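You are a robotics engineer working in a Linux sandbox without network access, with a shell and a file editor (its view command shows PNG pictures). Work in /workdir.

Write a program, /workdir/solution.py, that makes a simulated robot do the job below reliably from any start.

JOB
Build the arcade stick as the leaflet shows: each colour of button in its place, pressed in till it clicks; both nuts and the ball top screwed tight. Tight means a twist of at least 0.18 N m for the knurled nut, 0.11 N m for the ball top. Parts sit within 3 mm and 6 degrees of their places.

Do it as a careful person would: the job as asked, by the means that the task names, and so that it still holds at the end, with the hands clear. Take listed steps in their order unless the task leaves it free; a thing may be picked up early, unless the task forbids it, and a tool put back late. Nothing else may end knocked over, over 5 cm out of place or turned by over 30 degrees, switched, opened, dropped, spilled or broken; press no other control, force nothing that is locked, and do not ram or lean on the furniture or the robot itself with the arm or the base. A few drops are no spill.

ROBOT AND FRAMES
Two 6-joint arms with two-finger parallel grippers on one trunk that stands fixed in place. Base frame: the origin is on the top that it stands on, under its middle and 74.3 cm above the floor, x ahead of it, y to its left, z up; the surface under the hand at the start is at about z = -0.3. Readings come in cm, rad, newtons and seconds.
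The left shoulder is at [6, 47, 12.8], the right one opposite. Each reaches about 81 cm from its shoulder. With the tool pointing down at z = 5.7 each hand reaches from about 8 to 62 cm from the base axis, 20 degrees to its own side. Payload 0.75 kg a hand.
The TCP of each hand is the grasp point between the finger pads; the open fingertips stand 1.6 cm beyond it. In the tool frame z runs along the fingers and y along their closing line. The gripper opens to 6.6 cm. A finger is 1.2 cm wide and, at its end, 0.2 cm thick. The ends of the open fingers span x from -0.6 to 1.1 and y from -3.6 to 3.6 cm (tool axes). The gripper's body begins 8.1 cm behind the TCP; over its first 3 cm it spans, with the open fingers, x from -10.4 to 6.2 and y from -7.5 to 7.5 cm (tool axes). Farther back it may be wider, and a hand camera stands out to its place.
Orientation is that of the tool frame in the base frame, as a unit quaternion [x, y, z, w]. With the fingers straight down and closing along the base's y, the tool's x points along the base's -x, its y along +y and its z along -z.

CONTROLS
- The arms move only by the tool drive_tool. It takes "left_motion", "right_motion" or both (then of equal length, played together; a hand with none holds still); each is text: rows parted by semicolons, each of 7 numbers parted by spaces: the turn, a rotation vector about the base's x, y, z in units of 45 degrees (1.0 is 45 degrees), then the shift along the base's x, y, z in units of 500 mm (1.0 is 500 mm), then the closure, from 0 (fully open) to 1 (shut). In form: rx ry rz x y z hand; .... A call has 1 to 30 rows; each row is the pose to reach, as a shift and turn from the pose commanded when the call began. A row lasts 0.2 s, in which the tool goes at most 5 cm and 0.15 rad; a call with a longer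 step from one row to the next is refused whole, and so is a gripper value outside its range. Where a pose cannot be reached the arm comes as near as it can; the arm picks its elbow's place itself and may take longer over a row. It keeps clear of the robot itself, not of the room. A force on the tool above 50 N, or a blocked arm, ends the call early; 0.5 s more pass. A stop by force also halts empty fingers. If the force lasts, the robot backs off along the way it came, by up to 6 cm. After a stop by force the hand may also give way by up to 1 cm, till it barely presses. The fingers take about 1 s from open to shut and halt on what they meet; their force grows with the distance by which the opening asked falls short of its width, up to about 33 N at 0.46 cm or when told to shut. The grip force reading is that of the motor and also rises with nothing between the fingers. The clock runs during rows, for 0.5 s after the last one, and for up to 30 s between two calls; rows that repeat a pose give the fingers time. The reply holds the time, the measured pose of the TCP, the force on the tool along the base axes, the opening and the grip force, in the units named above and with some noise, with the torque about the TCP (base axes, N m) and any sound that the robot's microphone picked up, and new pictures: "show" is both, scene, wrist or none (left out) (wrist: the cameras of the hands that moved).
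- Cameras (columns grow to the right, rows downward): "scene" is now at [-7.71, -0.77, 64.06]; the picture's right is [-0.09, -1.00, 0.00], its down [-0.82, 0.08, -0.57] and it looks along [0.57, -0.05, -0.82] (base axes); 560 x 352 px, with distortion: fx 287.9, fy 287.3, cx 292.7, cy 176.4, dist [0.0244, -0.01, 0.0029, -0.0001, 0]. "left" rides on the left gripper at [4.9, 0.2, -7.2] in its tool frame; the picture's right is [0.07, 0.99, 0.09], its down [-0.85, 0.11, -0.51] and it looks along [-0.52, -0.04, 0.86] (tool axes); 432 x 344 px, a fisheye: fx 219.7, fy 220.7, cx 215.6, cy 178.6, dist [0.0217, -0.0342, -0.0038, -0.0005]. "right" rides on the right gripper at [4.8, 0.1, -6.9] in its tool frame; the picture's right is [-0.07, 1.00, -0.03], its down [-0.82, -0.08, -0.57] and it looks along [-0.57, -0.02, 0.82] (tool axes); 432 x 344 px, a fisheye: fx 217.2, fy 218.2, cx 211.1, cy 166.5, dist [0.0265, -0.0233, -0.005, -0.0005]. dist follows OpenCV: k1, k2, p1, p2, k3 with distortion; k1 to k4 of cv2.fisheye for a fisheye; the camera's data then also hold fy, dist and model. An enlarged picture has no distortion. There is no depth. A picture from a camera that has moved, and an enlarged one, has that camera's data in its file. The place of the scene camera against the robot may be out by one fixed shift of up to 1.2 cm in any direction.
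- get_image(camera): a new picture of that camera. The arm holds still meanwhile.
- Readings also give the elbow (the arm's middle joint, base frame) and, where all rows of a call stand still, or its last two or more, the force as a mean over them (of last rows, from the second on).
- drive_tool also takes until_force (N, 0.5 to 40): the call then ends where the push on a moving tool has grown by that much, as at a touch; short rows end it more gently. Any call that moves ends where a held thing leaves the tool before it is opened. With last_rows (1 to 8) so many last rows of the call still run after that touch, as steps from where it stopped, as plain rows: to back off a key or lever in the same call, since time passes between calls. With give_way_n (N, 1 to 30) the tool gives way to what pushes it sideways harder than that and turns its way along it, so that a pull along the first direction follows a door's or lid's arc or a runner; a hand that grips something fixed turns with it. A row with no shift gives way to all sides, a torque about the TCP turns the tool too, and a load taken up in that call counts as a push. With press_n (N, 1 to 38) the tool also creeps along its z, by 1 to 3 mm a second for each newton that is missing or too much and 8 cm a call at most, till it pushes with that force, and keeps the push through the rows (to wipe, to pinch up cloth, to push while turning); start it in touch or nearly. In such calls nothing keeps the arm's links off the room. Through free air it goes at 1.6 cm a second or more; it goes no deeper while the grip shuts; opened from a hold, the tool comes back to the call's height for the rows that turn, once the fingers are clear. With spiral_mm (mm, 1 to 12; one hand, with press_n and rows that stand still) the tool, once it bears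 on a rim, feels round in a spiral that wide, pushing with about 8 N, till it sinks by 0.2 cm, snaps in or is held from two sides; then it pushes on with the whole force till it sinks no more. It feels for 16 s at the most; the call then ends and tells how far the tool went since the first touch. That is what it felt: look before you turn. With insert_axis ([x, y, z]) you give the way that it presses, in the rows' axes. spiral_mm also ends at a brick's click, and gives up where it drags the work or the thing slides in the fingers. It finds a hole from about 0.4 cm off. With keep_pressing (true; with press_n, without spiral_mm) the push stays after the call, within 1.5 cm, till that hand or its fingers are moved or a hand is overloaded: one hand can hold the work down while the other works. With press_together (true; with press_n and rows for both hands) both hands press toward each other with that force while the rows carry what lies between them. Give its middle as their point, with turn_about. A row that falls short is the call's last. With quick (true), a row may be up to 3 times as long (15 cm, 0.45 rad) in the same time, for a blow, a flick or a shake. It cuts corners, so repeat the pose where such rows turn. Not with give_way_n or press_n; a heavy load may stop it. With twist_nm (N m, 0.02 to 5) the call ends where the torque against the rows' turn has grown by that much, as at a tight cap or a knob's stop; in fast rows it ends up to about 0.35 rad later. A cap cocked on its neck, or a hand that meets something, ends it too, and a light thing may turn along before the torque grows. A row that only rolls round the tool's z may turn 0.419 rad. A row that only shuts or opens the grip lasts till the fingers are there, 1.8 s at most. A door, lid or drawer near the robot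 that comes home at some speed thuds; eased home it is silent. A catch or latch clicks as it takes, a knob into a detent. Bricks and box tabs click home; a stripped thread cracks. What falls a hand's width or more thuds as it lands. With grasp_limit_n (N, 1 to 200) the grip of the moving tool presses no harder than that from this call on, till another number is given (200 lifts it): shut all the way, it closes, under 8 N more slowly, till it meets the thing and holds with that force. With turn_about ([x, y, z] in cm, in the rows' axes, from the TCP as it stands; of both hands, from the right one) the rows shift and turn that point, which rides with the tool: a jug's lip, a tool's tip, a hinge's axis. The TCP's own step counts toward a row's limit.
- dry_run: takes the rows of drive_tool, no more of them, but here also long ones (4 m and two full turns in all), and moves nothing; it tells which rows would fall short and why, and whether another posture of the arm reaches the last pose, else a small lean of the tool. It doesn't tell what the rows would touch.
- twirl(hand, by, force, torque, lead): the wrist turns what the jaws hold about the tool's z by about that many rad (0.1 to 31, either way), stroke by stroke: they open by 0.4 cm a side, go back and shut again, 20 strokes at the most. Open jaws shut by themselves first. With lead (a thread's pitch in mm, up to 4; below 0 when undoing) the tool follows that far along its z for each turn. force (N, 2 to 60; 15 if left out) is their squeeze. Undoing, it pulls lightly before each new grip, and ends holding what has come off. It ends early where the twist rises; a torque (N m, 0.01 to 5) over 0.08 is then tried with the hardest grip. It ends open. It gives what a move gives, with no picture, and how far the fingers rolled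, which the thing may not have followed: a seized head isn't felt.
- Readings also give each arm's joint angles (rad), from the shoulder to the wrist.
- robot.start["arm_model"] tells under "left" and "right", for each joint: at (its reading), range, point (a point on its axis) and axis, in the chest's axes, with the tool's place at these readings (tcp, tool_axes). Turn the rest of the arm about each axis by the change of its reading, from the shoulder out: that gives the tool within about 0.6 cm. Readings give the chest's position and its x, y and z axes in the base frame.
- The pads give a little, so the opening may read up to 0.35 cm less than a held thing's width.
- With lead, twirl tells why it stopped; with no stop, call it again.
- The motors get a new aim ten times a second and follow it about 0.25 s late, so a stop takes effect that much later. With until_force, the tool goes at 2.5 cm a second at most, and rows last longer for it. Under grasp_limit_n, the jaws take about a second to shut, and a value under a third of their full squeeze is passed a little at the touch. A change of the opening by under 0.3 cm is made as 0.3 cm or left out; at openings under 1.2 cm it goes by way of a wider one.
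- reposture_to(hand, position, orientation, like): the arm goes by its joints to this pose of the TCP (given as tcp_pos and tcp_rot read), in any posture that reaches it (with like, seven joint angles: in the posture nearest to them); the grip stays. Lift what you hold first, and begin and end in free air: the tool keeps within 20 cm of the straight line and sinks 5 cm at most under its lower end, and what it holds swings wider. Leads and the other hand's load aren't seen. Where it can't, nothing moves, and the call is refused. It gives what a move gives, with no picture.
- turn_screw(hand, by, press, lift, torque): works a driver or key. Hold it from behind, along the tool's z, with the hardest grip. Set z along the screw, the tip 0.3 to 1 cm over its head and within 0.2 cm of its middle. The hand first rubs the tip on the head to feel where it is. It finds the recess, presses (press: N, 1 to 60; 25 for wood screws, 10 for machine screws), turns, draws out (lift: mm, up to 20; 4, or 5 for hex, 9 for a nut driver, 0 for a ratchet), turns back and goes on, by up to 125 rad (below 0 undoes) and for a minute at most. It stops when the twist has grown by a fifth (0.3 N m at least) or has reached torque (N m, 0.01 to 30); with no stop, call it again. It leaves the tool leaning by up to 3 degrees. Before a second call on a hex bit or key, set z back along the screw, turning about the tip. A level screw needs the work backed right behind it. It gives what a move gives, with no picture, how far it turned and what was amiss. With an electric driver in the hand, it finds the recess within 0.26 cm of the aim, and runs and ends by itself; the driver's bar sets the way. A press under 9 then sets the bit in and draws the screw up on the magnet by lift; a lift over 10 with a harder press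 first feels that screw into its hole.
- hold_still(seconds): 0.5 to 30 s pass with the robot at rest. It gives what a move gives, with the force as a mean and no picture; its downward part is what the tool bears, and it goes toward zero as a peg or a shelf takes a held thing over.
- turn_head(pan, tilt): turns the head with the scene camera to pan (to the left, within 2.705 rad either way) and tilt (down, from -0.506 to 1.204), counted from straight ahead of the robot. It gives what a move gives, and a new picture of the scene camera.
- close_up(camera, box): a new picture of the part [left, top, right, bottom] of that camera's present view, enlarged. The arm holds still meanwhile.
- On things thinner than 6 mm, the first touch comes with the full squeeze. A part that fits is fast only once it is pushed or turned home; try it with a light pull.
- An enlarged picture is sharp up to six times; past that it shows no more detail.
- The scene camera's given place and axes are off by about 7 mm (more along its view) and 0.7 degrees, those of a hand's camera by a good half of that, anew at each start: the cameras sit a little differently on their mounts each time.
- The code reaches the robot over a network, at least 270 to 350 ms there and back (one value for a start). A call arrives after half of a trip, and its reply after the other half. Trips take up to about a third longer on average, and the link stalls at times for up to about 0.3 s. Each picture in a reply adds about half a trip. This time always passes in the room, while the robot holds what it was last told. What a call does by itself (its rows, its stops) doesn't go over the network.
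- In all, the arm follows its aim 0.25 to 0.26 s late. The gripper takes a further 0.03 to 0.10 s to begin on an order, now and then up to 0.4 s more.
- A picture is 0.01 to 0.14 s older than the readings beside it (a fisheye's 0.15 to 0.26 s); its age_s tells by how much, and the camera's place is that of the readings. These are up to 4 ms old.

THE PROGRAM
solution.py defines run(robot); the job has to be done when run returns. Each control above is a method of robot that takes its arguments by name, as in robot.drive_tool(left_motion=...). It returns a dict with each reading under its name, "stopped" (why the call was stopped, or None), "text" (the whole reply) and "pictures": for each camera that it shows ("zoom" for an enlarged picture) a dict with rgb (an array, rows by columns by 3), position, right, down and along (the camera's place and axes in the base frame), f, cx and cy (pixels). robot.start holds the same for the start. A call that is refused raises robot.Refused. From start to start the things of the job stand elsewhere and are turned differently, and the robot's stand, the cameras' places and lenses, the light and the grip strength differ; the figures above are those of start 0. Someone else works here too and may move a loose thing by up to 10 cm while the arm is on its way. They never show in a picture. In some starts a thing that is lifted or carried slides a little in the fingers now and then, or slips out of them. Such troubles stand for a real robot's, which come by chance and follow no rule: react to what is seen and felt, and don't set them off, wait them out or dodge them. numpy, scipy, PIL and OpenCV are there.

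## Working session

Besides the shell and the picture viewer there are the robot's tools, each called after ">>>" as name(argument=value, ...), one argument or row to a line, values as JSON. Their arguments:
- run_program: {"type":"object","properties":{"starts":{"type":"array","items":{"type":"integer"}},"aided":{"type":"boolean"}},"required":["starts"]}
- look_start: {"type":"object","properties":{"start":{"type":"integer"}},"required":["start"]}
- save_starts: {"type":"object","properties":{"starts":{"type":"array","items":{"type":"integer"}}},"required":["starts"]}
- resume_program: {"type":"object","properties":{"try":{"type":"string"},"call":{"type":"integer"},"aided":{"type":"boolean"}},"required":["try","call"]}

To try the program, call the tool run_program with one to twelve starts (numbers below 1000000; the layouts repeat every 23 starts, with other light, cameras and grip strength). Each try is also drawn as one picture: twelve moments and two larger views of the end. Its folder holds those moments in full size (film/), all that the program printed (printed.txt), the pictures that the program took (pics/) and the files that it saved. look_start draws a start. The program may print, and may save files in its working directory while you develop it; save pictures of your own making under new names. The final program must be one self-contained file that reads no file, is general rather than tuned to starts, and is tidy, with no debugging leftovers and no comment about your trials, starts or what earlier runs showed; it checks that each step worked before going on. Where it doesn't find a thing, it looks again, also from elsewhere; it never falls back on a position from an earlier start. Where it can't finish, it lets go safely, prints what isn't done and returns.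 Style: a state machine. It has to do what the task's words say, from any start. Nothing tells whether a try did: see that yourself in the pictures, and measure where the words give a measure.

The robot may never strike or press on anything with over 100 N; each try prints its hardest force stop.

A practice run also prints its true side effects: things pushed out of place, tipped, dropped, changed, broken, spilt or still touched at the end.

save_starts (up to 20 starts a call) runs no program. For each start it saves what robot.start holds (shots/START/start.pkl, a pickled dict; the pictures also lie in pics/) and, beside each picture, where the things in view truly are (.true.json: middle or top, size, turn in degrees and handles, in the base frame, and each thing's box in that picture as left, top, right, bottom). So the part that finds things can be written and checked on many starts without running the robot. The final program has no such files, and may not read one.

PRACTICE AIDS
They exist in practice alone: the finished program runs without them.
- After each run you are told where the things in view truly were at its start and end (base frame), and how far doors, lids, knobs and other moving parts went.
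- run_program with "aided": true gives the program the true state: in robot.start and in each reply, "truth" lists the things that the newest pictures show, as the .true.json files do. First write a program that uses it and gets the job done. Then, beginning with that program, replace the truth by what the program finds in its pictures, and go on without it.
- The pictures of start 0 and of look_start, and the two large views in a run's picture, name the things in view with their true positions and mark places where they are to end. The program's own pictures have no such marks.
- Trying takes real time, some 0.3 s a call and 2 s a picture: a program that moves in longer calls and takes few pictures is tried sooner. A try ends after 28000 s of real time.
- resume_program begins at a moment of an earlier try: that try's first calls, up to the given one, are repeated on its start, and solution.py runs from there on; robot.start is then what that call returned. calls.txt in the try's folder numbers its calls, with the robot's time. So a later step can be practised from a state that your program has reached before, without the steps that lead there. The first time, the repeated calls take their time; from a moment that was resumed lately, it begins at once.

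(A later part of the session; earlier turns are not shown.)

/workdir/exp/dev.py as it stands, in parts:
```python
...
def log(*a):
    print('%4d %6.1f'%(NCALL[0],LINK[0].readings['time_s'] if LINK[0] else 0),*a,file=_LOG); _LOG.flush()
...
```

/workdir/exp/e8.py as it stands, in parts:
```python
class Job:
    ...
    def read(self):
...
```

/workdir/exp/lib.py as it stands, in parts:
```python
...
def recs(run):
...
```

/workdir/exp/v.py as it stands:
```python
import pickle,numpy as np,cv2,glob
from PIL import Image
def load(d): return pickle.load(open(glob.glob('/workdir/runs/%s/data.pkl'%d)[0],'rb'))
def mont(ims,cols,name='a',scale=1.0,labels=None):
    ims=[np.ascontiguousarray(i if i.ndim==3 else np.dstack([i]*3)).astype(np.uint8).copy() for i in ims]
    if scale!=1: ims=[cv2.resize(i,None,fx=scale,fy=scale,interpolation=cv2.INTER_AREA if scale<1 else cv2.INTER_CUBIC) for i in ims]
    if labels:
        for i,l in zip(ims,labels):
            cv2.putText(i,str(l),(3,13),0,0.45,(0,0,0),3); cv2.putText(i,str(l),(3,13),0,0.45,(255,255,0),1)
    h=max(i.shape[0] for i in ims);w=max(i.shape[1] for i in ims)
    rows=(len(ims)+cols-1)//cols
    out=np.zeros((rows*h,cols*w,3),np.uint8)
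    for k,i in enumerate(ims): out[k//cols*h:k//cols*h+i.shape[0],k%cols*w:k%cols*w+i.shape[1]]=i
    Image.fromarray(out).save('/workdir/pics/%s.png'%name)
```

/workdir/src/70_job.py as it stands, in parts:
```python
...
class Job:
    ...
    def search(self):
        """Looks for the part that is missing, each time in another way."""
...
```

```bash
cd /workdir; cat src/32_arm.py; cat exp/L.sh; ls runs 2>/dev/null | tail -15; ls
```

```text
# --------------------------------------------------------------------------
# Driving an arm whose joints stick and whose readings are offset
# --------------------------------------------------------------------------

FULL_OPENING = 6.6
FINGERTIP = 1.6
ROW_SHIFT, ROW_TURN = 3.0, 0.1
SHOULDER, WRIST, ROLL = 1, slice(3, 6), 5
JOINT_STIFFNESS = np.array([165.0, 180.0, 440.0, 68.0, 140.0, 30.0])


class Setback(Exception):
    """A step did not work out."""


class Unhandy(Setback):
    """A step cannot be done with this arm or with this grip."""


class Link:
    """The robot and its newest readings."""

    def __init__(self, robot):
        self.robot = robot
        self.readings = dict(robot.start)
        self.clicks = 0

    def call(self, control, **arguments):
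        try:
            reply = getattr(self.robot, control)(**arguments)
        except self.robot.Refused as refusal:
            raise Setback(f"{control} was refused: {refusal}") from refusal
        self.readings.update(reply)
        self.clicks += bool(re.search(r"heard.*(snap|click)", reply["text"]))
        return reply

    def close_up(self, camera, middle, half, size):
        """An enlarged picture about a pixel; the box is kept inside the camera's picture."""
        half = np.minimum(half, np.array(size) / 2)
        middle = np.clip(middle, half, np.array(size) - half)
        box = [int(round(edge)) for edge in (*(middle - half), *(middle + half))]
        return View(self.call("close_up", camera=camera, box=box)["pictures"]["zoom"])


class Arm:
    """One arm. Poses and postures are true ones, unless they are named as told."""

    def __init__(self, link, side):
        self.link, self.side = link, side
        start = link.readings
        self.chain = Kinematics(start["arm_model"][side], start["chest position"])
        self.foot = self.chain.shoulder * [1, 1, 0]
        self.offsets, self.mount_error, self.slack = np.zeros((3, 6))
        self.tried_out, self.bad_stances = {}, []
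        self.closure = float(np.clip(1 - self.opening / FULL_OPENING, 0, 1))
        self.lens = View(start["pictures"][side])
        self.told_mount = inverse(self.told) @ self.lens.told

    def _read(self, name):
        return np.array(self.link.readings[f"{self.side}_{name}"], float)

    @property
    def told(self):
        return pose(self._read("tcp_pos"), Rotation.from_quat(self._read("tcp_rot")).as_matrix())

    @property
    def joints(self):
        coarse = self._read("joint angles")[MOVING_JOINTS]
        fine = self.chain.solve(self.told, coarse)
        return coarse if fine is None else fine

    @property
    def posture(self):
        return self.joints + self.offsets

    @property
    def tool(self):
        return self.chain.forward(self.posture)

    @property
    def mount(self):
        return nudged(self.told_mount, self.mount_error)

    @property
    def opening(self):
        return float(self._read("gripper_width"))

    @property
    def rolled(self):
        """How far the hand is turned from its middle, in the sense that tightens."""
        return self.chain.roll_sense * self.posture[ROLL]

    @property
    def in_touch(self):
        """Whether the upward or downward force on the tool is more than the joints' friction makes up."""
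        return abs(self._read("ft_force")[2]) > 12.5

    @property
    def twist(self):
        """The torque that resists a tightening turn."""
        return float(-self._read("moment") @ self.told[:3, 2])

    def bearing(self, point):
        return math.atan2(point[1] - self.chain.shoulder[1], point[0] - self.chain.shoulder[0])

    def look(self, point=None, half_angle=0.55):
        """An enlarged picture of the hand's camera about a point, or about the fingertips."""
        point = carry(self.tool, Z * FINGERTIP) if point is None else point
        middle = self.lens.project_local(carry(inverse(self.tool @ self.mount), point))
        half = np.full(2, min(half_angle * self.lens.focal[0], self.lens.height / 2))
        return self.place(self.link.close_up(self.side, middle, half, (self.lens.width, self.lens.height)))

    def place(self, view):
        """Gives a picture of the hand's camera its true pose, and marks the fingers in it."""
        tool = self.tool
        view.pose = nudged(tool @ inverse(self.told) @ view.told, self.mount_error)
        for finger in Fingers(self.opening).both(Fingers.BODY):
            view.cover(carry(tool, finger))
        return view

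    def _levers(self, posture):
        """How far the wrist stands out from the shoulder and from the elbow."""
        points = self.chain.chain(posture)[1]
        return np.linalg.norm((points[4] - points[1:3])[:, :2], axis=1)

    def dead_band(self, posture):
        """How far each joint's aim must lead before the joint follows."""
        return np.array([2.6, 5.5 + 0.28 * self._levers(posture)[0], 7.8, 1.7, 2.9, 2.5]) * 1e-3

    def command(self, aim):
        """The pose to ask for, so that the joints tend to an aim under the arm's own weight."""
        shoulder, elbow = self._levers(aim)
        return self.chain.forward(aim - np.array([0, 0.56 * shoulder - 2.4, 0.19 * elbow, 0, 0, 0]) * 1e-3)

    def _aims(self, path):
        """Aims for told joint angles along a path, which lead each joint by its dead band."""
        headings, anchor = np.zeros_like(path), self.joints
        for row, joints in enumerate(path):
            moved = np.abs(joints - anchor) > 0.0012
            headings[row] = np.sign(joints - anchor) * moved
            anchor = np.where(moved, joints, anchor)
        for row in range(len(path) - 2, -1, -1):
            headings[row] = np.where(headings[row] == 0, headings[row + 1], headings[row])
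        aims, slack = [], np.zeros(6)
        for joints, heading in zip(path, headings):
            slack = np.where(heading == 0, slack, heading * self.dead_band(joints))
            aims.append(joints + slack)
        return aims

    def _send(self, poses):
        """Drives from the first of these commanded poses through the others."""
        route = [poses[0]]
        for goal in poses[1:]:
            last = route[-1]
            step = step_between(last, goal)
            longest_turn = 0.41 if length(step[:5]) < 0.002 else 0.14
            pieces = int(max(length(step[:3]) / 4.8, length(step[3:]) / longest_turn)) + 1
            route += [blend(last, goal, (i + 1) / pieces) for i in range(pieces)]
        for first in range(0, len(route) - 1, 30):
            motion = motion_text(route[first:first + 31], self.closure)
            reply = self.link.call("drive_tool", **{f"{self.side}_motion": motion})
            if reply["stopped"]:
                self.slack = np.zeros(6)
                raise Setback(f"a move was stopped: {reply['stopped']}")

    def _drive(self, aims):
        self._send([self.command(aim) for aim in (self.joints + self.slack, *aims)])
        self.slack = aims[-1] - self.joints

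    def follow(self, path, touching=False):
        """Moves through postures, one for each row. In free air, where it ends tells the slack anew."""
        before = self.joints
        path = np.array(path) - self.offsets
        aims = self._aims(path)
        self._drive(aims)
        if not (touching or self.in_touch):
            after = self.joints
            band = self.dead_band(after)
            self.slack = np.clip(aims[-1] - np.where(np.abs(after - before) > 0.006, path[-1], after), -band, band)

    def line(self, start, goal, step=ROW_SHIFT):
        """Postures that take the tool straight from a posture to a pose, and slow at the end."""
        origin = self.chain.forward(start)
        way = step_between(origin, goal)
        path = [start]
        for share in eased(max(length(way[:3]), length(way[3:]) * ROW_SHIFT / ROW_TURN), step):
            path.append(self.chain.solve(blend(origin, goal, share), path[-1]))
            if path[-1] is None:
                raise Unhandy("a straight move leaves the arm's reach")
        return path[1:]

    def swing(self, start, goal):
        """Postures that turn the joints evenly from one posture to another."""
        poses = [self.chain.forward(start + (goal - start) * share) for share in np.linspace(0, 1, 5)]
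        steps = [step_between(a, b) for a, b in zip(poses, poses[1:])]
        rows = int(sum(max(length(s[:3]) / ROW_SHIFT, length(s[3:]) / ROW_TURN) for s in steps) / 1.3) + 1
        return [start + (goal - start) * (row + 1) / rows for row in range(rows)]

    def move(self, goal, step=ROW_SHIFT, touching=False):
        self.follow(self.line(self.posture, goal, step), touching)

    def sink(self, point, miss, dip, sway=0.0, touching=True):
        """Dips the shoulder alone, so that the tool bears lightly on what it meets.

        The wrist meanwhile makes up for a miss (x, y, yaw) of a point that rides with the tool,
        and sways that point about.
        """
        posture = self.posture
        jacobian = self.chain.jacobian(posture, point)[1][[0, 1, 5]]
        beats = np.arange(1, 19) * 2 * math.pi / 18 if sway else np.zeros(1)
        swaying = sway * np.c_[np.sin(3 * beats), 1.2 * np.sin(beats), 0.1 * np.sin(2 * beats)]
        shifts = np.vstack([swaying @ turn(Z * self.bearing(point)).T, np.zeros((3, 3))])
        path = np.tile(posture, (len(shifts), 1))
        path[:, WRIST] += np.linalg.solve(jacobian[:, WRIST], (shifts + miss - jacobian[:, SHOULDER] * dip / 2).T).T
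        path[1:, SHOULDER] += dip
        self.follow(path, touching)

    def push(self, point, force):
        """Bears straight down with a point of the tool that is in touch."""
        joints = self.joints
        lead = -self.chain.jacobian(self.posture, point)[1][2] / 100 * force / JOINT_STIFFNESS
        aim = joints + lead + np.sign(lead) * self.dead_band(joints) * (np.abs(lead) > 0.002)
        self._drive([*np.linspace(joints + self.slack, aim, 6)[1:], aim, aim])

    def roll(self, by, step, keep_aim=False):
        """Turns the hand about its axis in the sense that tightens. The other joints rest, or keep their aim."""
        aim, rows = self.joints, int(abs(by) / step) + 1
        aim += self.slack * (1 if keep_aim else np.eye(6)[ROLL])
        shares = np.minimum(np.arange(rows + 2) / rows, 1)
        self._drive([aim + np.eye(6)[ROLL] * self.chain.roll_sense * by * share for share in shares])

    def admits(self, tool, lift):
        """Whether the robot lets the open hand come down to a pose, with a little room to spare toward its body."""
        key = (np.rint(tool / [0.1, 0.1, 0.1, 0.2]) + 0.0).tobytes()
        if key not in self.tried_out:
            inward = 0.3 * unit(min((self.foot - tool[:3, 3], -tool[:3, 3]), key=length) * [1, 1, 0])
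            postures = [self.chain.reach(shifted(tool, inward + Z * height)) for height in np.linspace(lift, 0, 8)]
            if any(posture is None for posture in postures):
                return False
            descent = np.array(postures) - self.offsets
            aims = [*np.linspace(self.joints + self.slack, descent[0], 12), *descent[1:]]
            motion = {f"{self.side}_motion": motion_text([self.command(aim) for aim in aims], 0.0)}
            self.tried_out[key] = "fall short" not in self.link.call("dry_run", **motion)["text"]
        return self.tried_out[key]

    def open_to(self, opening):
        """Sets the opening that the fingers take up during the next move."""
        self.closure = float(np.clip(1 - opening / FULL_OPENING, 0, 1))

    def grip(self, opening):
        self.open_to(opening)
        self._drive([self.joints + self.slack] * 2)


def motion_text(poses, closure):
    """The rows that lead from the first pose through the others."""
    rows, turned = [], np.zeros(3)
    for goal in poses[1:]:
        short = turn_vector(goal[:3, :3] @ poses[0][:3, :3].T)
        turned = min((short, short - 2 * math.pi * unit(short)), key=lambda way: length(way - turned))
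        rows.append((*(turned / (math.pi / 4)), *((goal - poses[0])[:3, 3] / 50), closure))
    return "; ".join(" ".join(f"{value:.6f}" for value in row) for row in rows)


def eased(distance, step):
    """Shares of a way, row by row, with ever shorter steps toward its end."""
    left, stride = [0.0, 0.0], min(0.04, step)
    while left[-1] + stride < distance:
        left.append(left[-1] + stride)
        stride = min(2.4 * stride, step)
    return 1 - np.array(left[::-1]) / max(distance, 1e-9)
#!/bin/bash
# L.sh run from to [exclude]: compact log between call numbers
sed -E 's/^ *([0-9]+) +[0-9.]+ +/\1 /; s/-0\.0([] ])/0\1/g; s/([[ ])0\.0([] ])/\10\2/g' /workdir/runs/$1/log.txt | awk -v a=$2 -v b=$3 '$1>=a && $1<=b' | grep -Ev "${4:-XXXX}" | cut -c1-${W:-200}
032_start85
032_start86
032_start87
033_start102
033_start104
033_start106
033_start107
033_start111
033_start72
033_start80
033_start87
033_start93
033_start97
033_start98
033_start99
build.sh
exp
pics
runs
shots
solution.py
src
start0
```

```bash
cd /workdir; cat exp/trace.py | head -120; W=170 exp/L.sh 033_start80 1020 1100 | head -90
```

```text
# ---- development tracing of the state machine
import traceback
MM=np.array([10,10,10,57,57,57])
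def fmt(v): return '['+' '.join('%.1f'%x for x in v)+']'
def wrapm(cls,name,fn):
    old=getattr(cls,name); setattr(cls,name,lambda self,*a,**k: fn(old,self,*a,**k))
JOB=[None]; TRUTH={}
Arm.force=property(lambda self: self._read("ft_force"))
def _state(name):
    def f(old,self):
        JOB[0]=self; LINK[0]=self.link; TAG[0]=name
        try: r=old(self)
        except Setback as e: log('SETBACK',name,e); raise
        b=self.bench
        if name in('survey','search'):
            log(name,len(b.loose),'; '.join('%s-%s %d (%d,%d)'%(p.kind.name[:4],p.paint[:3],100*p.merit,*p.spot[:2]) for p in b.loose))
        if name=='calibrate':
            log('calibrated scale %.3f table %.2f'%(b.scale,b.table),[s.paint[:3] for s in self.steps[:10]]); rec('cal',fix=np.eye(4),case=b.case,scale=b.scale)
            if 'PICK' in globals(): self.steps=[self.steps[i] for i in PICK]
        if name=='choose' and r is State.GRASP:
            p=self.handling.plan; log('STEP',self.steps[0],p.arm.side,'cost %.1f lean %.2f'%(p.cost,math.asin(-p.hold[2,0])),'' if p.step else 'RELAY','r %.0f %.0f'%tuple(length((f[:3,3]-p.arm.chain.shoulder)[:2]) for f in(p.source,p.target)))
        if name=='choose': snapshot(self)
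        return r
    return f
def snapshot(j):
    b=j.bench
    rec('snap',case=b.case,scale=b.scale,table=b.table,sheet=(b.fixtures[-1][0].pieces[0].half[0]/22,b.fixtures[-1][1]),loose=[(p.kind.name,p.paint,p.frame,p.merit) for p in b.loose],
        steps=[(s.kind.name,s.paint,s.place) for s in j.steps],fitted=[(s.kind.name,s.paint,s.place) for s in b.fitted],head=(j.head.shift,j.head.twist),
        arms=[(a.offsets,a.mount_error,a.slack,a.closure) for a in j.arms])
for _s in State: wrapm(Job,_s.value,_state(_s.value))
def _sp(old,self,view,part,frame):
    r=old(self,view,part,frame); log('  hover',r and '%.2f %s'%(r.merit,fmt(step_between(frame,r.frame)*MM))); rec('fit',what='hover',name=part.kind.name,frame=r.frame if r else frame); return r
wrapm(Bench,'sight_part',_sp)
def _sh(old,self,view,**k):
    g=self.grip; r=old(self,view,**k); log('  held %.2f'%r.support,fmt(step_between(g,self.grip)*MM),'open %.2f/%.2f'%(self.arm.opening,self.width)); rec('fit',what='held',name=self.kind.name,frame=r.frame); return r
wrapm(Handling,'sight_held',_sh)
def _sc(old,self,view,*a,**k):
    c=self.case; r=old(self,view,*a,**k); log('  case %.2f %d'%(r.support,r.count),fmt(step_between(c,self.case)*MM)); rec('fit',what='case',name='case',frame=r.frame); return r
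wrapm(Bench,'sight_case',_sc)
def true_offset(h):
    T=h.arm.link.readings.get('truth') or []; c=[t for t in T if 'case' in t['name']]
    if not c or not h.step: return ''
    seat=h.seat(0)[:3,3]; me=[t for t in T if t['name'][-4:]==h.kind.name[-4:] or t['name'][:5]==h.kind.name[:5]]
    me=[t for t in me if length((t['centre']-seat)[:2])<2.5]
    return ' '.join('TRUE %s z %s tilt %s'%(fmt((np.array(t['centre'])-c[0]['centre']-(seat-h.bench.case[:3,3]))[:2]*10),t.get('foot_top_z'),t.get('tilt')) for t in me)
def off():
    h=JOB[0].handling
    if h is None or h.grip is None or h.step is None: return ''
    m,z=h.offset(); return 'miss %s z %.2f'%(fmt(m*[10,10,57]),z)
def _si(old,self): r=old(self); log('  sight',off(),true_offset(self)); return r
wrapm(Handling,'sight',_si)
def _sk(old,self,point,miss,dip,sway=0.0,touching=True): r=old(self,point,miss,dip,sway,touching); log('    %s %.0f'%('sink' if touching else 'trim',dip*1e3)+(' sway %.1f'%(sway*10) if sway else ''),off(),'F %.0f'%self.force[2]); return r
wrapm(Arm,'sink',_sk)
def _pu(old,self,point,force):
    t=self.tool; c=self.link.clicks; r=old(self,point,force); log('    push',force,fmt(self.force),fmt((self.tool-t)[:3,3]*10),'CLICK'*(self.link.clicks-c)); return r
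wrapm(Arm,'push',_pu)
def _ro(old,self,by,step,**k):
    q=self.joints; h=JOB[0].handling; st=''
    try: old(self,by,step,**k)
    except Setback: st='STOP'; raise
    finally: log('    roll %.2f got %.3f'%(by,(self.joints-q)[5]*self.chain.roll_sense),st,'M %.2f'%self.twist,'lead %.0f'%(1e3*self.slack[5]*self.chain.roll_sense),'at',fmt(((carry(self.tool,1.6*Z)-h.seat(0)[:3,3]))*10),'w %.2f g %.0f'%(self.opening,self._read('grip_force')))
wrapm(Arm,'roll',_ro)
def _ck(old,self): r=old(self); log('  CHECK',r if r is None else '%.2f'%step_between(self.bench.seat(self.step),r)[2],'panel z %.2f'%self.bench.case[2,3],true_offset(self)); return r
wrapm(Handling,'sight_seated',_ck)
def _co(old,self): log('misfit %.1f'%np.abs(self._misfits(self.values)).max()); return old(self)
wrapm(Calibration,'weed',_co)
def _am(old,self,l): old(self,l); log('  amends',fmt(self.amends*10))
wrapm(Handling,'sound',_am)
def _ls(old,self): log('  release',off()); return old(self)
wrapm(Handling,'leave_seat',_ls)
_settle=settle
def settle(arm,goal,*a,**k):
    n=NCALL[0]; r=_settle(arm,goal,*a,**k); log('    settle',NCALL[0]-n,fmt((arm.tool-goal)[:3,3]*10)); return r
def run(robot):
    rec('start0',start=dict(robot.start))
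    try: Job(robot).run()
    except Exception: log('CRASH',traceback.format_exc()[-600:]); print('CRASH')
    log('real time %.0f'%(time.time()-_T0))
1020 sink 13 miss [-5.8 -2.1 0] z 4.93 F 2
1023 settle 2 [-0.3 0.2 -0.5]
1023 amends [0.7 -1.0 -2.0]
1024 trim 5 miss [-0.4 0.7 0] z 5.27 F 0
1025 trim 6 miss [0.7 -0.5 0] z 4.91 F -2
1026 trim 0 miss [-0.1 0.1 0] z 4.95 F -0
1027 sink 6 miss [-0.6 0.6 0] z 4.94 F 3
1028 sink 8 miss [-0.6 0.6 0] z 4.93 F 0
1029 sink 10 sway 1.0 miss [-1.6 1.9 0] z 4.89 F 4
1030 sink 11 sway 1.5 miss [-1.5 1.7 0] z 4.88 F 4
1031 sink 12 sway 2.0 miss [-1.8 1.5 0] z 4.90 F 9
1032 sink 12 sway 2.0 miss [-1.5 2.3 0] z 4.91 F 11
1032 SETBACK insert the ball top catches on its way in
1035 settle 1 [-0.8 0.2 0]
1036 sink 8 miss [57.8 -127.6 0] z -4.62 F 3
1037 sink 8 miss [57.6 -127.3 0] z -4.89 F 3
1038 sink 8 miss [57.2 -127.0 0] z -5.15 F 3
1039 sink 8 miss [56.6 -126.4 0] z -5.18 F 7
1040 sink 13 miss [56.2 -125.8 0] z -5.19 F 10
1042 STEP ball top left cost 0.1 lean -0.00  r 38 52
1044 hover 1.00 [0.7 -0.1 -2.8 0 0.0 0]
1045 settle 1 [-0.1 0.1 -1.2]
1046 settle 1 [0.5 -0.2 1.0]
1049 held 0.93 [1.0 0 0 0.0 0 0.0] open 3.20/3.33
1051 held 0.88 [-0.6 0 0.0 0 -0.1 0] open 3.20/3.33
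1051 case 0.98 310 [0.2 0.4 0.6 -0.1 0.2 0]
1051 sight miss [-0.9 -0.7 0] z 7.80 TRUE [3.2 0.1] z [12.1, 15.3] tilt 1
1054 settle 3 [-1.0 0.4 -6.5]
1055 held 0.95 [-0.1 0 0 0 0 0] open 3.20/3.33
1055 case 0.92 299 [0 -0.2 -0.2 0 0.1 0]
1055 sight miss [1.0 -0.7 0] z 4.63 TRUE [2.2 0.1] z [9.0, 12.3] tilt 2
1060 settle 5 [1.0 -0.2 0.4]
1061 sink 8 miss [-3.0 -4.4 0] z 4.84 F 1
1062 sink 8 miss [-2.5 -3.5 0] z 4.68 F 1
1063 sink 8 miss [-2.5 -3.3 0] z 4.67 F 1
1064 sink 13 miss [-2.5 -3.3 0] z 4.67 F 2
1068 settle 3 [0 -1.3 4.9]
1068 amends [1.1 -0.8 -2.2]
1069 trim 6 miss [0 -0.9 0] z 5.53 F -0
1070 trim 6 miss [-1.6 1.3 0] z 5.46 F 3
1071 trim 6 miss [0 -0.4 0] z 5.18 F 4
1072 trim 4 miss [0 -0.5 0] z 4.90 F 4
1073 sink 6 miss [-0.8 1.0 0] z 4.92 F 10
1074 sink 8 miss [-0.4 0.5 0] z 4.89 F 6
1075 sink 10 sway 1.0 miss [0 0.8 0] z 4.88 F 6
1076 sink 11 sway 1.5 miss [0.3 0.5 0] z 4.88 F 8
1077 sink 12 sway 2.0 miss [0.8 0.4 0] z 4.89 F 6
1078 sink 12 sway 2.0 miss [0.2 0.9 0] z 4.89 F 12
1078 SETBACK insert the ball top catches on its way in
1081 held 0.85 [0 0 0 0 0 0] open 3.20/3.33
1081 case 0.94 306 [0.1 0.1 0 0 0 0]
1081 sight miss [1.6 0 0] z 5.72 TRUE [2.1 -1.1] z [9.8, 13.2] tilt 2
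1082 settle 1 [-0.6 -0.6 -0.1]
1083 held 0.88 [0 -0.1 0 0 0 0] open 3.20/3.33
1083 case 0.92 250 [0 -0.1 0 0 0 0.0]
1083 sight miss [0.5 0.7 0] z 5.29 TRUE [2.1 -1.1] z [9.4, 12.7] tilt 2
1088 settle 5 [-0.1 0.3 -1.2]
1089 sink 8 miss [-2.8 -3.0 0] z 5.03 F 4
1090 sink 8 miss [-2.8 -3.3 0] z 4.90 F 2
1091 sink 8 miss [-3.4 -2.2 0] z 4.92 F 4
1092 sink 13 miss [-3.5 -2.0 0] z 4.91 F 2
1095 settle 2 [0.2 -0.2 2.0]
1095 amends [1.1 -0.8 -2.1]
1096 trim 6 miss [0.7 -0.9 0] z 4.98 F -2
1097 trim 0 miss [-1.0 1.4 0] z 4.99 F -1
1098 trim 0 miss [-0.8 1.2 0] z 4.99 F -1
1099 trim 0 miss [1.0 -1.4 0] z 5.11 F -3
1100 sink 6 miss [-1.1 1.6 0] z 4.90 F -2
```

```bash
cd /workdir; W=150 exp/L.sh 033_start80 1100 1400 'trim|held|case |settle' | grep -v ' sink [0-9]* miss \[-[2-9]' | head -70; cat exp/g66.py
```

```text
1100 sink 6 miss [-1.1 1.6 0] z 4.90 F -2
1101 sink 6 miss [-0.5 0.8 0] z 4.90 F 4
1102 sink 8 miss [-0.6 0.7 0] z 4.88 F 0
1103 sink 10 sway 1.0 miss [-1.1 1.2 0] z 4.87 F 2
1104 sink 11 sway 1.5 miss [-1.9 2.4 0] z 4.87 F 7
1105 sink 12 sway 2.0 miss [-1.3 3.3 0] z 4.85 F 12
1106 sink 12 sway 2.0 miss [-0.4 1.9 0] z 4.86 F 2
1106 SETBACK insert the ball top catches on its way in
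1109 sight miss [-0.3 -0.3 0] z 5.80 TRUE [3.7 -0.1] z [9.9, 13.2] tilt 2
1111 sight miss [0.1 -0.2 0] z 5.45 TRUE [3.7 -0.1] z [9.5, 12.9] tilt 2
1118 amends [1.2 -0.8 -2.3]
1123 sink 6 miss [0.4 0.6 0] z 4.89 F 11
1124 sink 8 miss [0.6 0.1 0] z 4.89 F -0
1125 sink 10 sway 1.0 miss [-0.2 -0.3 0] z 4.88 F 8
1126 sink 11 sway 1.5 miss [-0.2 -0.4 0] z 4.88 F 8
1127 sink 12 sway 2.0 miss [0.1 -0.3 0] z 4.87 F 9
1128 sink 12 sway 2.0 miss [0.5 0.1 0] z 4.88 F 7
1128 SETBACK insert the ball top catches on its way in
1131 sight miss [0.2 0.2 0] z 5.93 TRUE [3.4 -1.7] z [10.0, 13.4] tilt 3
1135 sight miss [-0.4 -0.7 0] z 5.02 TRUE [3.4 -0.7] z [9.1, 12.5] tilt 3
1139 sink 8 miss [-0.4 -3.1 0] z 5.38 F -3
1140 sink 13 miss [-0.3 -3.1 0] z 5.36 F 3
1143 amends [-1.1 0.8 2.2]
1148 sink 6 miss [-0.7 -0.2 0] z 4.64 F 3
1149 sink 8 miss [-0.2 -1.0 0] z 4.45 F 2
1150 sink 8 miss [-0.1 -1.0 0] z 4.45 F 3
1151 sink 13 miss [0.1 -1.3 0] z 4.44 F 4
1152 roll 0.50 got 0.485  M 0.01 lead 16 at [1.7 0.2 49.9] w 3.20 g 33
1153 roll 0.50 got 0.510  M 0.03 lead 6 at [2.3 -1.1 49.9] w 3.20 g 33
1154 roll 0.50 got 0.495  M 0.05 lead 10 at [1.8 -1.4 50.0] w 3.20 g 33
1154 release miss [-1.2 0.6 0] z 4.47
1173 SETBACK screw the fingers get no hold on the ball top
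1179 CHECK None panel z 4.32 
1182 CHECK None panel z 4.23 
1185 CHECK None panel z 4.30 
1185 SETBACK check the ball top is not in its seat
1191 search 2 ball-red 92 (45,9); moun-pla 68 (-1,59)
1191 STEP ball top left cost 0.3 lean -0.00  r 54 52
1193 hover 1.00 [0 0.6 -6.3 0 0 0]
1201 sight miss [0.4 0.9 0] z 6.51 TRUE [1.2 -0.9] z [10.4, 14.6] tilt 90
1203 sight miss [-0.4 -0.9 0] z 5.33 TRUE [1.2 0.1] z [9.3, 13.5] tilt 90
1205 sink 8 miss [-1.4 -3.3 0] z 5.08 F 1
1206 sink 8 miss [-1.5 -3.4 0] z 4.84 F -0
1207 sink 8 miss [-1.1 -4.1 0] z 4.66 F 2
1208 sink 8 miss [-1.0 -3.6 0] z 4.66 F 5
1209 sink 13 miss [-1.1 -3.5 0] z 4.66 F 3
1211 amends [1.1 -0.8 -2.3]
1216 sink 6 miss [-1.2 0.5 0] z 4.73 F 1
1217 sink 8 miss [-1.7 1.3 0] z 4.70 F 5
1219 roll 0.50 got 0.498  M 0.01 lead 0 at [3.8 -4.8 53.2] w 3.17 g 33
1220 roll 0.50 got 0.496  M 0.03 lead 5 at [2.8 -4.8 53.0] w 3.17 g 32
1221 roll 0.50 got 0.505  M 0.02 lead 0 at [2.2 -5.0 52.9] w 3.17 g 33
1221 release miss [-1.4 4.7 0] z 4.67
1236 SETBACK screw the fingers get no hold on the ball top
1242 CHECK None panel z 4.30 
1245 CHECK None panel z 4.33 
1248 CHECK None panel z 4.24 
1248 SETBACK check the ball top is not in its seat
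1252 search 1 moun-pla 68 (-1,59)
1274 search 2 moun-pla 68 (-1,59); moun-pla 64 (62,12)
1304 search 4 moun-pla 68 (-1,59); moun-pla 64 (62,12); squa-yel 50 (33,17); squa-yel 45 (42,17)
"""ball: (true - estimated) offset from the shaft in the tool's axes vs sounded height error"""
from lib import *
import re
rows=[]
for d in sorted(sum((glob.glob('/workdir/runs/%s_*'%r) for r in ('025','028','030','032','033')),[])):
    run=d.split('/')[-1]; L=open(d+'/log.txt').read()
    if 'STEP ball' not in L: continue
    L=L[L.index('STEP ball'):]; m=re.search(r'(\d+) +[\d.]+ +amends \[(.*)\]',L)
    if not m: continue
    am=np.array(m[2].split(),float); R=recs(run); sc=[r['scale'] for r in R if r['kind']=='cal'][0]; E=[]
    for r in R:
        if r['kind']=='fit' and r['name']=='ball top' and r['tag']=='insert' and r['n']<int(m[1]):
            n=r['n']; case=[q['frame'] for q in R if q['kind']=='fit' and q['n']==n and q['name']=='case']
            T=[q for q in R if q['kind']=='call' and q['n']==n][0]; T=T.get('truth') or T.get('reply',T.get('r',{})).get('truth')
            tb=[t['centre'] for t in T if 'ball' in t['name']]; ts=[t['centre'] for t in T if re.search('unit|sleeve|washer|plate',t['name'])]
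            if not(case and tb and ts): continue
            est=r['frame'][:3,3]-carry(case[0],np.r_[WELL,4.9]*sc); est=carry(r['frame'],Z*1.55*sc)-carry(case[0],np.r_[WELL,4.9]*sc)
            v=views([q for q in R if q['n']==n or q['kind']=='cal'])[0]; s=unit((r['frame'][:3,3]-v.eye)*[1,1,0])
            e=(np.array(tb[0])-np.mean(ts,0)-est)*10; mm=re.search(r' %d +[\d.]+ +sight miss \[(.*?)\] z (\S+)'%n,'\n '+L.replace('\n','\n ')); ms=np.array(mm[1].split(),float)[:2]; e2=(np.array(tb[0])-np.mean(ts,0))[:2]*10+ms
            E.append((e[:2]@s[:2],e[:2]@np.cross(Z,s)[:2],e2@s[:2],e2@np.cross(Z,s)[:2],(est[2]-1.55*sc-(float(mm[2])-4.9)*sc)*10))
    if E:
        e=np.mean(E,0); tries=L.count('ball top catches'); a=am[:2]@s[:2]
        ts=[t for t in R[0]['start']['truth'] if 'case' in t['name']]
        rows.append((a,*e,am[2],tries))
        if tries or abs(a+e[2])>1.6: print(run,'a %.1f raw %.1f %.1f used %.1f %.1f dz raw %.1f sound %.1f T%d'%rows[-1])
A=np.array(rows); np.save('/tmp/ball.npy',A); print(len(A),'mean',A.mean(0),'sd',A.std(0),'slope',np.polyfit(A[:,0],A[:,3],1),'resid with amend',(A[:,3]+A[:,0]).mean(),(A[:,3]+A[:,0]).std(),'dz',np.polyfit(A[:,6],A[:,5],1),(A[:,5]+A[:,6]).std())
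```

```bash
cd /workdir/exp; cat > g68.py <<'EOF'
"""soundings: the heights in each touch_down, and what followed"""
import glob,re,numpy as np
for d in sorted(glob.glob('/workdir/runs/033_*')):
    L=open(d+'/log.txt').read().split('\n'); out=[]; seq=[]; kind=''; mode=0
    for l in L:
        if 'STEP' in l: kind=l.split('STEP ')[1][:4]; 
        if kind not in('ball','knur'): continue
        if 'STEP' in l: out.append('|'+kind[0].upper())
        m=re.search(r'sink (\d+).* z (\S+) F',l)
        if 'sight' in l: seq=[]
        if m: seq.append(float(m[2]))
        if 'amends' in l:
            dz=float(l.split()[-1][:-1]); out.append('%d:%.1f'%(len(seq),dz)); seq=[]
        if 'catches' in l: out.append('X%.1f'%(10*(seq[-1]-(4.9 if kind=='ball' else 1.8))))
        if 'release' in l: out.append('ok%.1f'%(10*(seq[-1]-(4.9 if kind=='ball' else 1.8))))
    print(d[-3:],' '.join(out))
A=np.load('/tmp/ball.npy')
a,raw,rawx,used,usedx,dzraw,snd,tr=A.T
X=np.c_[np.ones(len(a)),used-raw,used+a-raw]
c=np.linalg.lstsq(X,raw,rcond=None)[0]; print(c,(raw-X@c).std(),raw.std())
err=np.hypot(used+a,usedx); o=np.argsort(err); print(' '.join('%.1f%s'%(err[i],'X' if tr[i] else '') for i in o))
print((dzraw+snd).mean(),(dzraw+snd).std(),(dzraw-snd).mean(),(dzraw-snd).std(),snd.std())
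EOF
python3 g68.py
```

```text
102 |K 5:-1.1 ok-7.8 |K 5:-1.3 X-0.2 7:-0.4 X-1.6 5:-2.7 X0.0 3:-2.3 ok-7.2 |B 3:-0.6 ok-3.7
104 |K 3:1.7 ok-5.8 |K 3:1.1 ok-6.5 |B 3:0.9 X0.2 4:0.9 ok-3.0
106 |K 3:0.3 ok-7.8 |K 3:0.8 ok-8.1 |B 5:-2.1 X0.1 3:-1.7 X-0.2 6:-2.0 X-0.3 4:-1.9 X0.0 4:-1.8 ok-4.0
107 |K 4:1.7 ok-7.5 |K 4:-1.0 ok-7.6 |B 5:1.1 ok-3.9
111 |K 4:-1.2 ok-6.6 |K 4:0.1 ok-6.8 |B 4:-1.9 ok-3.6
t72 |K 3:1.4 ok-7.3 |K 3:2.4 ok-7.1 |B |B 5:0.4 X-0.5 5:0.0 ok-4.1
t80 |K 4:1.0 ok-7.5 |K 6:-2.1 ok-7.3 |B 4:-2.3 X0.0 4:-2.1 X-0.1 3:-1.9 X-0.3 3:-2.2 X-0.4 3:-2.0 X0.1 |B 4:-2.2 X-0.1 4:-2.1 X-0.4 4:-2.3 X-0.2 2:2.2 ok-4.6 |B 5:-2.3 ok-1.9
t87 
t93 |K 3:-0.2 ok-6.3 |K 4:-0.9 ok-6.2 |B 4:0.3 ok-3.1
t97 |K 3:-0.5 ok-6.5 |K 4:-0.2 ok-6.4 |B 4:-0.9 ok-2.6
t98 |K 3:1.8 ok-6.8 |K 3:-0.6 ok-6.3 |B 5:-0.1 ok-4.0
t99 |K 3:0.5 ok-6.1 |K 4:0.3 ok-6.2 |B 4:-0.3 ok-3.1
[ 0.37312542  0.08288243 -0.36086362] 0.7082248845148774 0.7943319932825472
0.3 0.3 0.5 0.5 0.6 0.6 0.6 0.7 0.7 0.7 0.7 0.7 0.7 0.7 0.8 0.8 0.9 0.9 1.0 1.0X 1.0 1.0 1.1 1.1 1.1 1.2 1.2 1.2 1.2 1.2 1.2 1.2 1.3X 1.4 1.5 1.6 1.7 1.7 1.7X 1.7 1.8X 2.0 2.2 2.4X 2.5 2.6X 2.6
-0.21744481371460897 1.262662955851146 -0.5493597073316303 1.7230809991945288 1.2622635183188124
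```

```bash
cd /workdir/exp; python3 g66.py; cat ../src/50_bench.py | sed -n 1,104p; cat ../src/24_fitting.py
```

```text
028_start24 a -2.7 raw 1.2 0.8 used 0.7 0.8 dz raw -0.9 sound 3.6 T0
030_start52 a 0.9 raw -0.1 0.5 used 0.8 0.4 dz raw -0.7 sound -0.7 T0
030_start54 a 0.1 raw 1.9 0.6 used 2.3 0.7 dz raw -0.0 sound -0.2 T0
030_start57 a 0.8 raw 0.1 0.6 used 0.8 0.4 dz raw -0.1 sound -1.2 T0
030_start60 a 0.5 raw 1.6 0.7 used 2.0 0.7 dz raw -0.7 sound -0.7 T5
030_start65 a 2.0 raw -0.8 -0.8 used -0.9 -0.7 dz raw -0.3 sound -1.0 T1
032_start73 a -0.2 raw 1.1 -0.3 used 2.2 -0.3 dz raw -2.0 sound 0.4 T0
032_start74 a 1.3 raw 0.6 1.2 used 0.6 1.8 dz raw -0.3 sound -1.5 T0
033_start104 a -0.6 raw -0.4 1.0 used 1.8 1.2 dz raw -2.6 sound 0.9 T1
033_start106 a 1.3 raw 0.5 0.0 used 1.1 0.2 dz raw -0.4 sound -2.1 T4
033_start72 a -0.3 raw 0.8 0.5 used 1.2 0.3 dz raw -0.7 sound 0.4 T1
033_start80 a 1.4 raw 0.4 0.4 used 0.1 0.8 dz raw -0.1 sound -2.3 T8
47 mean [ 0.03  0.27  0.14  0.6   0.24 -0.38  0.17  0.43] sd [1.2  0.79 0.61 1.2  0.61 0.83 1.26 1.45] slope [-0.67  0.62] resid with amend 0.6239248393207943 0.9821043505442862 dz [-0.22 -0.35] 1.262662955851146
# --------------------------------------------------------------------------
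# What is known about the things on the table
# --------------------------------------------------------------------------

TABLE_TOP = Shape(Prism(200.0, -5.0, 0.0))


class CaseLost(Setback):
    """A hand's camera does not show the case where it was."""


class Bench:
    """The case, the leaflet and the parts, as they were last seen."""

    def __init__(self, arms, case, scale):
        self.case, self.scale = case, scale
        self.table = case[2, 3] - CASE_HEIGHT * scale
        self.panel, self.body = PANEL.scaled(scale), CASE_BODY.scaled(scale)
        self.studs = Shape(*(Prism(0.3, 0, STUD_HEIGHT, at=stud) for stud in STUDS)).scaled(scale)
        self.shapes = {kind: kind.shape.scaled(scale) for kind in KINDS}
        self.fixtures = TRUNK + [(ARM_BASE, pose(arm.foot)) for arm in arms]
        self.loose, self.fitted, self.missed = [], [], []

    def seat(self, step, height=None):
        """The pose of a step's part when it is home, or at another height over the panel."""
        return self.case @ pose(np.r_[step.place, step.home if height is None else height] * self.scale)

    def fitted_parts(self, except_at=None):
        return [(self.shapes[step.kind], self.seat(step)) for step in self.fitted if step.place != except_at]

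    def obstacles(self, part=None, step=None):
        """All that is in a hand's way, but for the part that it takes and the seat that it fills."""
        things = [(other.shape, other.frame) for other in self.loose if other is not part]
        things += self.fixtures + [(TABLE_TOP, pose(Z * (self.table - 1.5)))]
        if step is None:
            return things + self.fitted_parts() + [(self.body, self.case), (self.studs, self.case)]
        return things + self.fitted_parts(step.place) + [(self.body, shifted(self.case, -1.5 * Z))]

    def find(self, view, spots, reach):
        """The loose parts that a picture shows near some spots."""
        cover_all(view, self.fixtures + self.fitted_parts() + [(self.studs, self.case)])
        view.cover(carry(self.case, self.body.pieces[0].ring(0)))
        spots = np.c_[np.array(spots)[:, :2], np.full(len(spots), self.table)]
        parts = find_parts(view, self.shapes, self.table, self.scale, spots, reach)
        solid = self.fixtures + [(self.body, self.case)]
        return distinct(part for part in parts
                        if clearance((part.middle[None], np.array([part.shape.core])), solid) > -0.8)

    def knows(self, part):
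        return any(part.same_as(known) for known in self.loose)

    def forget(self, part):
        """Gives up a part's place. What is seen there again counts for less."""
        self.loose = [other for other in self.loose if other is not part]
        self.missed.append(part)

    def note(self, parts, outdating=False):
        """Adds parts that were seen. Those from a better view outdate what was known at their spots."""
        for part in parts:
            part.merit *= 0.85 ** sum(part.same_as(other) for other in self.missed)
        better = [part for part in parts if outdating and part.merit > 0.65]
        kept = [old for old in self.loose if all(length((old.spot - new.spot)[:2]) > 2 for new in better)]
        self.loose = distinct(kept + [part for part in parts if part.merit > 0.45])

    def sight_part(self, view, part, frame):
        """A loose part as a picture shows it near a pose, or None."""
        cover_all(view, self.fixtures)
        view.cover(carry(self.case, self.body.pieces[0].ring(0)))
        paints, fit = paint_map(view), track(view, part.shape, frame, lying_doubt(part.kind, 1.5, 0.3), 2.0)
        seen = [judge(view, paints, part.kind, part.shape, fit.frame)]
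        if seen[0].merit < 0.75:
            seen += find_parts(view, {part.kind: part.shape}, self.table, self.scale, [frame[:3, 3]], 2.5)
        return max((other for other in seen if other.merit > 0.5 and other.paint == part.paint),
                   key=lambda other: other.merit, default=None)

    def landmarks(self):
        """The panel, with the studs, and with the shaft and the plate once they are in."""
        pieces = [*self.panel.pieces, *self.studs.pieces]
        for step in self.fitted:
            if step.kind in (STICK, PLATE):
                foot = np.r_[step.place, step.home] * self.scale
                pieces += [piece.moved(foot) for piece in self.shapes[step.kind].solids if piece.top + foot[2] > 0]
        return Shape(*pieces)

    def sight_case(self, view, covers=()):
        """Brings the case's pose in line with a picture of a hand's camera."""
        clear, landmarks = view.clear.copy(), self.landmarks()
        cover_all(view, covers)
        cover_all(view, [(self.shapes[step.kind], self.seat(step)) for step in self.fitted
                         if step.kind not in (STICK, GATE, PLATE)], border=1)
        fit = track(view, landmarks, self.case, (0.5, 0.5, 0.3, 0.005, 0.005, 0.02), 0.8)
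        if fit.support < 0.55:
            fit = search_case(view, landmarks, self.case, 4.0)
        if fit.support < 0.5 or fit.count < 20:
            raise CaseLost("the case is not where it was")
        self.case = refine(view, self.panel, fit.frame, (0.07, 0.07, 0.02, 0.001, 0.001, 0.008), reaches=(4, 3, 2)).frame
        view.clear = clear
        return fit


def cover_all(view, things, border=3):
    for shape, frame in things:
        for piece in shape.solids:
            view.cover(carry(frame, piece.hull()), border)
# --------------------------------------------------------------------------
# Fitting a shape's edges to a picture
# --------------------------------------------------------------------------

WARMTH = np.array([0.6, 0.4, -0.7], np.float32)
PROFILE_STEP = 0.5


@dataclass
class Fit:
    """A fitted pose, and how well the picture bears it out."""

    frame: np.ndarray
    support: float = 0.0  # the share of its edge points that lie on edges of the picture
    least_support: float = 0.0  # the same among the edges of the slant that fares worst
    count: int = 0
    information: np.ndarray = field(default_factory=lambda: np.zeros((6, 6)))


def outline_in(view, shape, frame):
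    """The edge points that the picture shows: places, pixels, normals and stripe marks."""
    to_camera = inverse(view.pose) @ frame
    points, along, stripe = shape.edges(inverse(to_camera)[:3, 3])
    pixels = view.project_local(carry(to_camera, points))
    tangents = unit(view.project_local(carry(to_camera, points + 0.01 * along)) - pixels)
    return points, pixels, tangents[:, ::-1] * [1, -1], stripe


def edge_offsets(view, pixels, normals, stripe, reach, pixels_per_cm):
    """How far along each normal the picture's edge lies, and how clear it is (0 to 1)."""
    offsets = np.arange(-reach - 6, reach + 6.01, PROFILE_STEP)
    grid = pixels[:, None] + normals[:, None] * offsets[None, :, None]
    sideways = (normals[:, ::-1] * [1, -1])[:, None] * min(1.5, 0.07 * pixels_per_cm)
    profile = (view.sample(grid - sideways) + view.sample(grid) + view.sample(grid + sideways)) / 3
    slope = ndimage.gaussian_filter1d(profile, 0.8 / PROFILE_STEP, axis=1, order=1) / PROFILE_STEP
    strength = np.linalg.norm(slope, axis=2)
    if stripe.any():
        width = np.clip(0.08 * pixels_per_cm, 0.9, 3.0) / PROFILE_STEP
        warm = profile[stripe] @ WARMTH
        strength[stripe] = (ndimage.gaussian_filter1d(warm, width, axis=1)
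                            - ndimage.gaussian_filter1d(warm, 1.8 * width, axis=1))
    before, here, after = strength[:, :-2], strength[:, 1:-1], strength[:, 2:]
    offsets = offsets[1:-1]
    peak = (here > before) & (here >= after) & (here > view.grain) & (np.abs(offsets) <= reach)
    merit = np.where(peak, np.sqrt(np.abs(here)) * np.exp(-(offsets / reach) ** 2), 0.0)
    rows, best = np.arange(len(pixels)), merit.argmax(1)
    a, b, c = before[rows, best], here[rows, best], after[rows, best]
    fine = np.clip(0.5 * (a - c) / np.minimum(a - 2 * b + c, -1e-6), -1, 1)
    floor = ndimage.minimum_filter1d(here, int(8 / PROFILE_STEP) + 1, axis=1)[rows, best]
    clarity = np.clip((b - floor) / (1.2 * view.grain) - 0.5, 0, 1) * peak[rows, best]
    return offsets[best] + PROFILE_STEP * fine, clarity


def refine(view, shape, frame, spread, prior=None, reaches=(5, 4, 3, 2, 2)):
    """Draws the shape onto the picture's edges; spread is the doubt about the prior pose."""
    prior = frame if prior is None else prior
    stiffness = np.diag(1 / np.asarray(spread, float) ** 2)
    for reach in reaches:
        points, pixels, normals, stripe = outline_in(view, shape, frame)
        shown = view.shows(pixels)
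        if shown.sum() < 12:
            return Fit(frame)
        points, pixels, normals = points[shown], pixels[shown], normals[shown]
        scale = view.pixels_per_cm(carry(frame, points.mean(0)))
        miss, clarity = edge_offsets(view, pixels, normals, stripe[shown], reach, scale)
        moved = [view.project(carry(nudged(frame, step), points)) for step in 1e-4 * np.eye(6)]
        jacobian = ((np.array(moved) - pixels) * normals).sum(2).T / 1e-4
        away, step = step_between(prior, frame), np.zeros(6)
        for width in (0.6, 0.4, 0.3):
            weight = 2 * clarity / (1 + ((miss - jacobian @ step) / (width * reach)) ** 2) ** 2
            information = jacobian.T @ (jacobian * weight[:, None])
            step = np.linalg.solve(information + stiffness, jacobian.T @ (weight * miss) - stiffness @ away)
        frame = nudged(frame, step)
    tolerance = max(0.9, 0.035 * scale)
    borne = clarity * (np.abs(miss - jacobian @ step) < tolerance)
    slants = np.cos(np.arctan2(*normals.T) - np.arange(6)[:, None] * math.pi / 6) ** 4 + 1e-6
    least = (slants @ borne / slants.sum(1)).min()
    return Fit(frame, float(borne.mean()), float(least), int(borne.sum()), information)


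def likely_poses(view, shape, frame, reach, keep, anywhere=False):
    """Where, slid on its foot by up to a reach, the shape best fits an enlarged picture: merits and poses."""
    points, pixels, normals, stripe = outline_in(view, shape, frame)
    shown = np.flatnonzero(view.shows(pixels) | anywhere)
    if len(shown) < 12:
        return []
    shown = shown[::len(shown) // 160 + 1]
    scale = view.pixels_per_cm(carry(frame, points[shown].mean(0)))
    stride = 1 if reach * scale < 12 else 2 if reach * scale < 36 else 3
    count = int(reach * scale / stride) + 1
    steps = np.arange(-count, count + 1) * stride / scale
    shifts = np.stack(np.meshgrid(steps, steps, 0.0), -1).reshape(-1, 3)
    to_camera = inverse(view.pose) @ frame
    x, y, depth = (carry(to_camera, points[shown]).T[:, None].astype(np.float32, order="C")
                   + (to_camera[:3, :3] @ shifts.T)[..., None].astype(np.float32))
    gain = np.float32(view.focal[0]) / np.maximum(depth, 0.05)
    columns = np.clip(x * gain + float(view.centre[0] + 0.5), 0, view.width - 1).astype(int)
    rows = np.clip(y * gain + float(view.centre[1] + 0.5), 0, view.height - 1).astype(int)
    slant = np.arctan2(normals[shown, 1], normals[shown, 0])
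    layers = np.where(stripe[shown], EDGE_LAYERS, np.rint(slant / math.pi * EDGE_LAYERS) % EDGE_LAYERS)
    merit = view.edge_maps(stride)[layers.astype(int), rows, columns].mean(1).reshape(len(steps), -1)
    peaks = np.flatnonzero(merit == ndimage.maximum_filter(merit, 5))
    peaks = peaks[np.argsort(-merit.flat[peaks])[:keep]]
    return [(float(merit.flat[i]), frame @ pose(shifts[i])) for i in peaks]


def track(view, shape, frame, spread, reach):
    """Finds the shape near where it is expected."""
    starts = [frame] + [start for _, start in likely_poses(view, shape, frame, reach, 2)]
    return max((refine(view, shape, start, spread, frame) for start in starts), key=lambda fit: fit.support)
```

```bash
cd /workdir/exp; cat dev.py | head -50; cat > _t.py <<'EOF'
from lib import *
R=recs('033_start80')
for q in R:
    if q['kind']=='call' and q['n'] in (1055,1064,1073,1074,1078,1083,1140,1149,1209,1217):
        T=q.get('truth') or q.get('reply',q.get('r',{})).get('truth')
        print(q['n'],[(t['name'][:6],t['centre'],t.get('foot_top_z')) for t in (T or []) if any(k in t['name'] for k in('ball','unit','sleeve'))])
EOF
python3 _t.py
```

```text
# ---- development logging (appended only in test builds)
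import pickle, time
np.set_printoptions(precision=2, suppress=True, linewidth=200)
_LOG=open('log.txt','w'); _REC=open('rec.pkl','wb'); _T0=time.time(); TAG=['']; NCALL=[0]; LINK=[None]
def log(*a):
    print('%4d %6.1f'%(NCALL[0],LINK[0].readings['time_s'] if LINK[0] else 0),*a,file=_LOG); _LOG.flush()
def rec(kind,**k):
    pickle.dump(dict(kind=kind,n=NCALL[0],tag=TAG[0],**k),_REC); _REC.flush()
_call=Link.call
def _logged_call(self,control,**arguments):
    LINK[0]=self
    r=_call(self,control,**arguments); NCALL[0]+=1
    extra=[l for l in r['text'].split('\n') if l and not l.startswith(('left_','right_','chest','head','time_s','left joints','right joints')) and 'f, cx' not in l and not l.startswith('stops so far')]
    if extra: log('  >>',control,extra)
    rec('call',control=control,args={k:v for k,v in arguments.items() if 'motion' not in k},pics={c:{k:v for k,v in p.items() if k!='rgb'} for c,p in r['pictures'].items()},
        truth=r.get('truth') if r['pictures'] else None,st={k:v for k,v in self.readings.items() if k.startswith(('left_','right_','time'))})
    return r
Link.call=_logged_call
_follow=Arm.follow
def _logged_follow(self,path,*a,**o):
    q0=self.posture; s0=self.slack.copy(); r=_follow(self,path,*a,**o)
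    rec('move',side=self.side,q0=q0,s0=s0,path=np.array(path),q1=self.posture,s1=self.slack.copy(),goal=self.chain.forward(path[-1]),got=self.tool)
    return r
Arm.follow=_logged_follow
_place=Arm.place
def _logged_place(self,view):
    v=_place(self,view); rec('view',side=self.side,pose=v.pose,tool=self.tool,opening=self.opening); return v
Arm.place=_logged_place

_hplace=Head.place
def _logged_hplace(self,view):
    v=_hplace(self,view); rec('sview',pose=v.pose); return v
Head.place=_logged_hplace
1055 [('joysti', [33.2, 2.3, 5.1], [1.1, 9.1]), ('shaft ', [33.2, 2.2, 6.6], [5.2, 8.1]), ('ball t', [33.3, 2.2, 10.6], [9.0, 12.3])]
1064 []
1073 []
1074 []
1078 []
1083 [('joysti', [33.2, 2.2, 5.1], [1.1, 9.1]), ('shaft ', [33.2, 2.2, 6.6], [5.2, 8.1]), ('ball t', [33.4, 2.0, 11.1], [9.4, 12.7])]
1140 []
1149 []
1209 []
1217 []
```

```bash
cd /workdir/exp; cat P.py | head -30; python3 P.py 033_start80:1083,1055 
```

```text
"""P.py run:n,n,... [run:n...] -> pics/a.png with fits drawn; env C=cols, K=scale, RAW=1"""
from lib import *
ims=[]
for arg in sys.argv[1:]:
    run,ns=arg.split(':'); R=recs(run); sc=[r['scale'] for r in R if r['kind'] in('cal','snap')]; sc=sc[0] if sc else 1; ns=[int(n) for n in ns.split(',')]
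    V=views([r for r in R if r['n'] in ns or r['kind']=='cal'])
    for v in V:
        it=[((PANEL if r['name']=='case' else [k for k in KINDS if k.name==r['name']][0].shape).scaled(sc),r['frame']) for r in R if r['kind']=='fit' and r['n']==v.n]
        im=overlay(v,[] if os.environ.get('RAW') else it,k=float(os.environ.get('K',1)),dim=False); cv2.putText(im,'%s:%d'%(run[4:],v.n),(4,14),0,.45,(255,255,0),1); ims.append(im)
mont(ims,int(os.environ.get('C',3)),'a')
```

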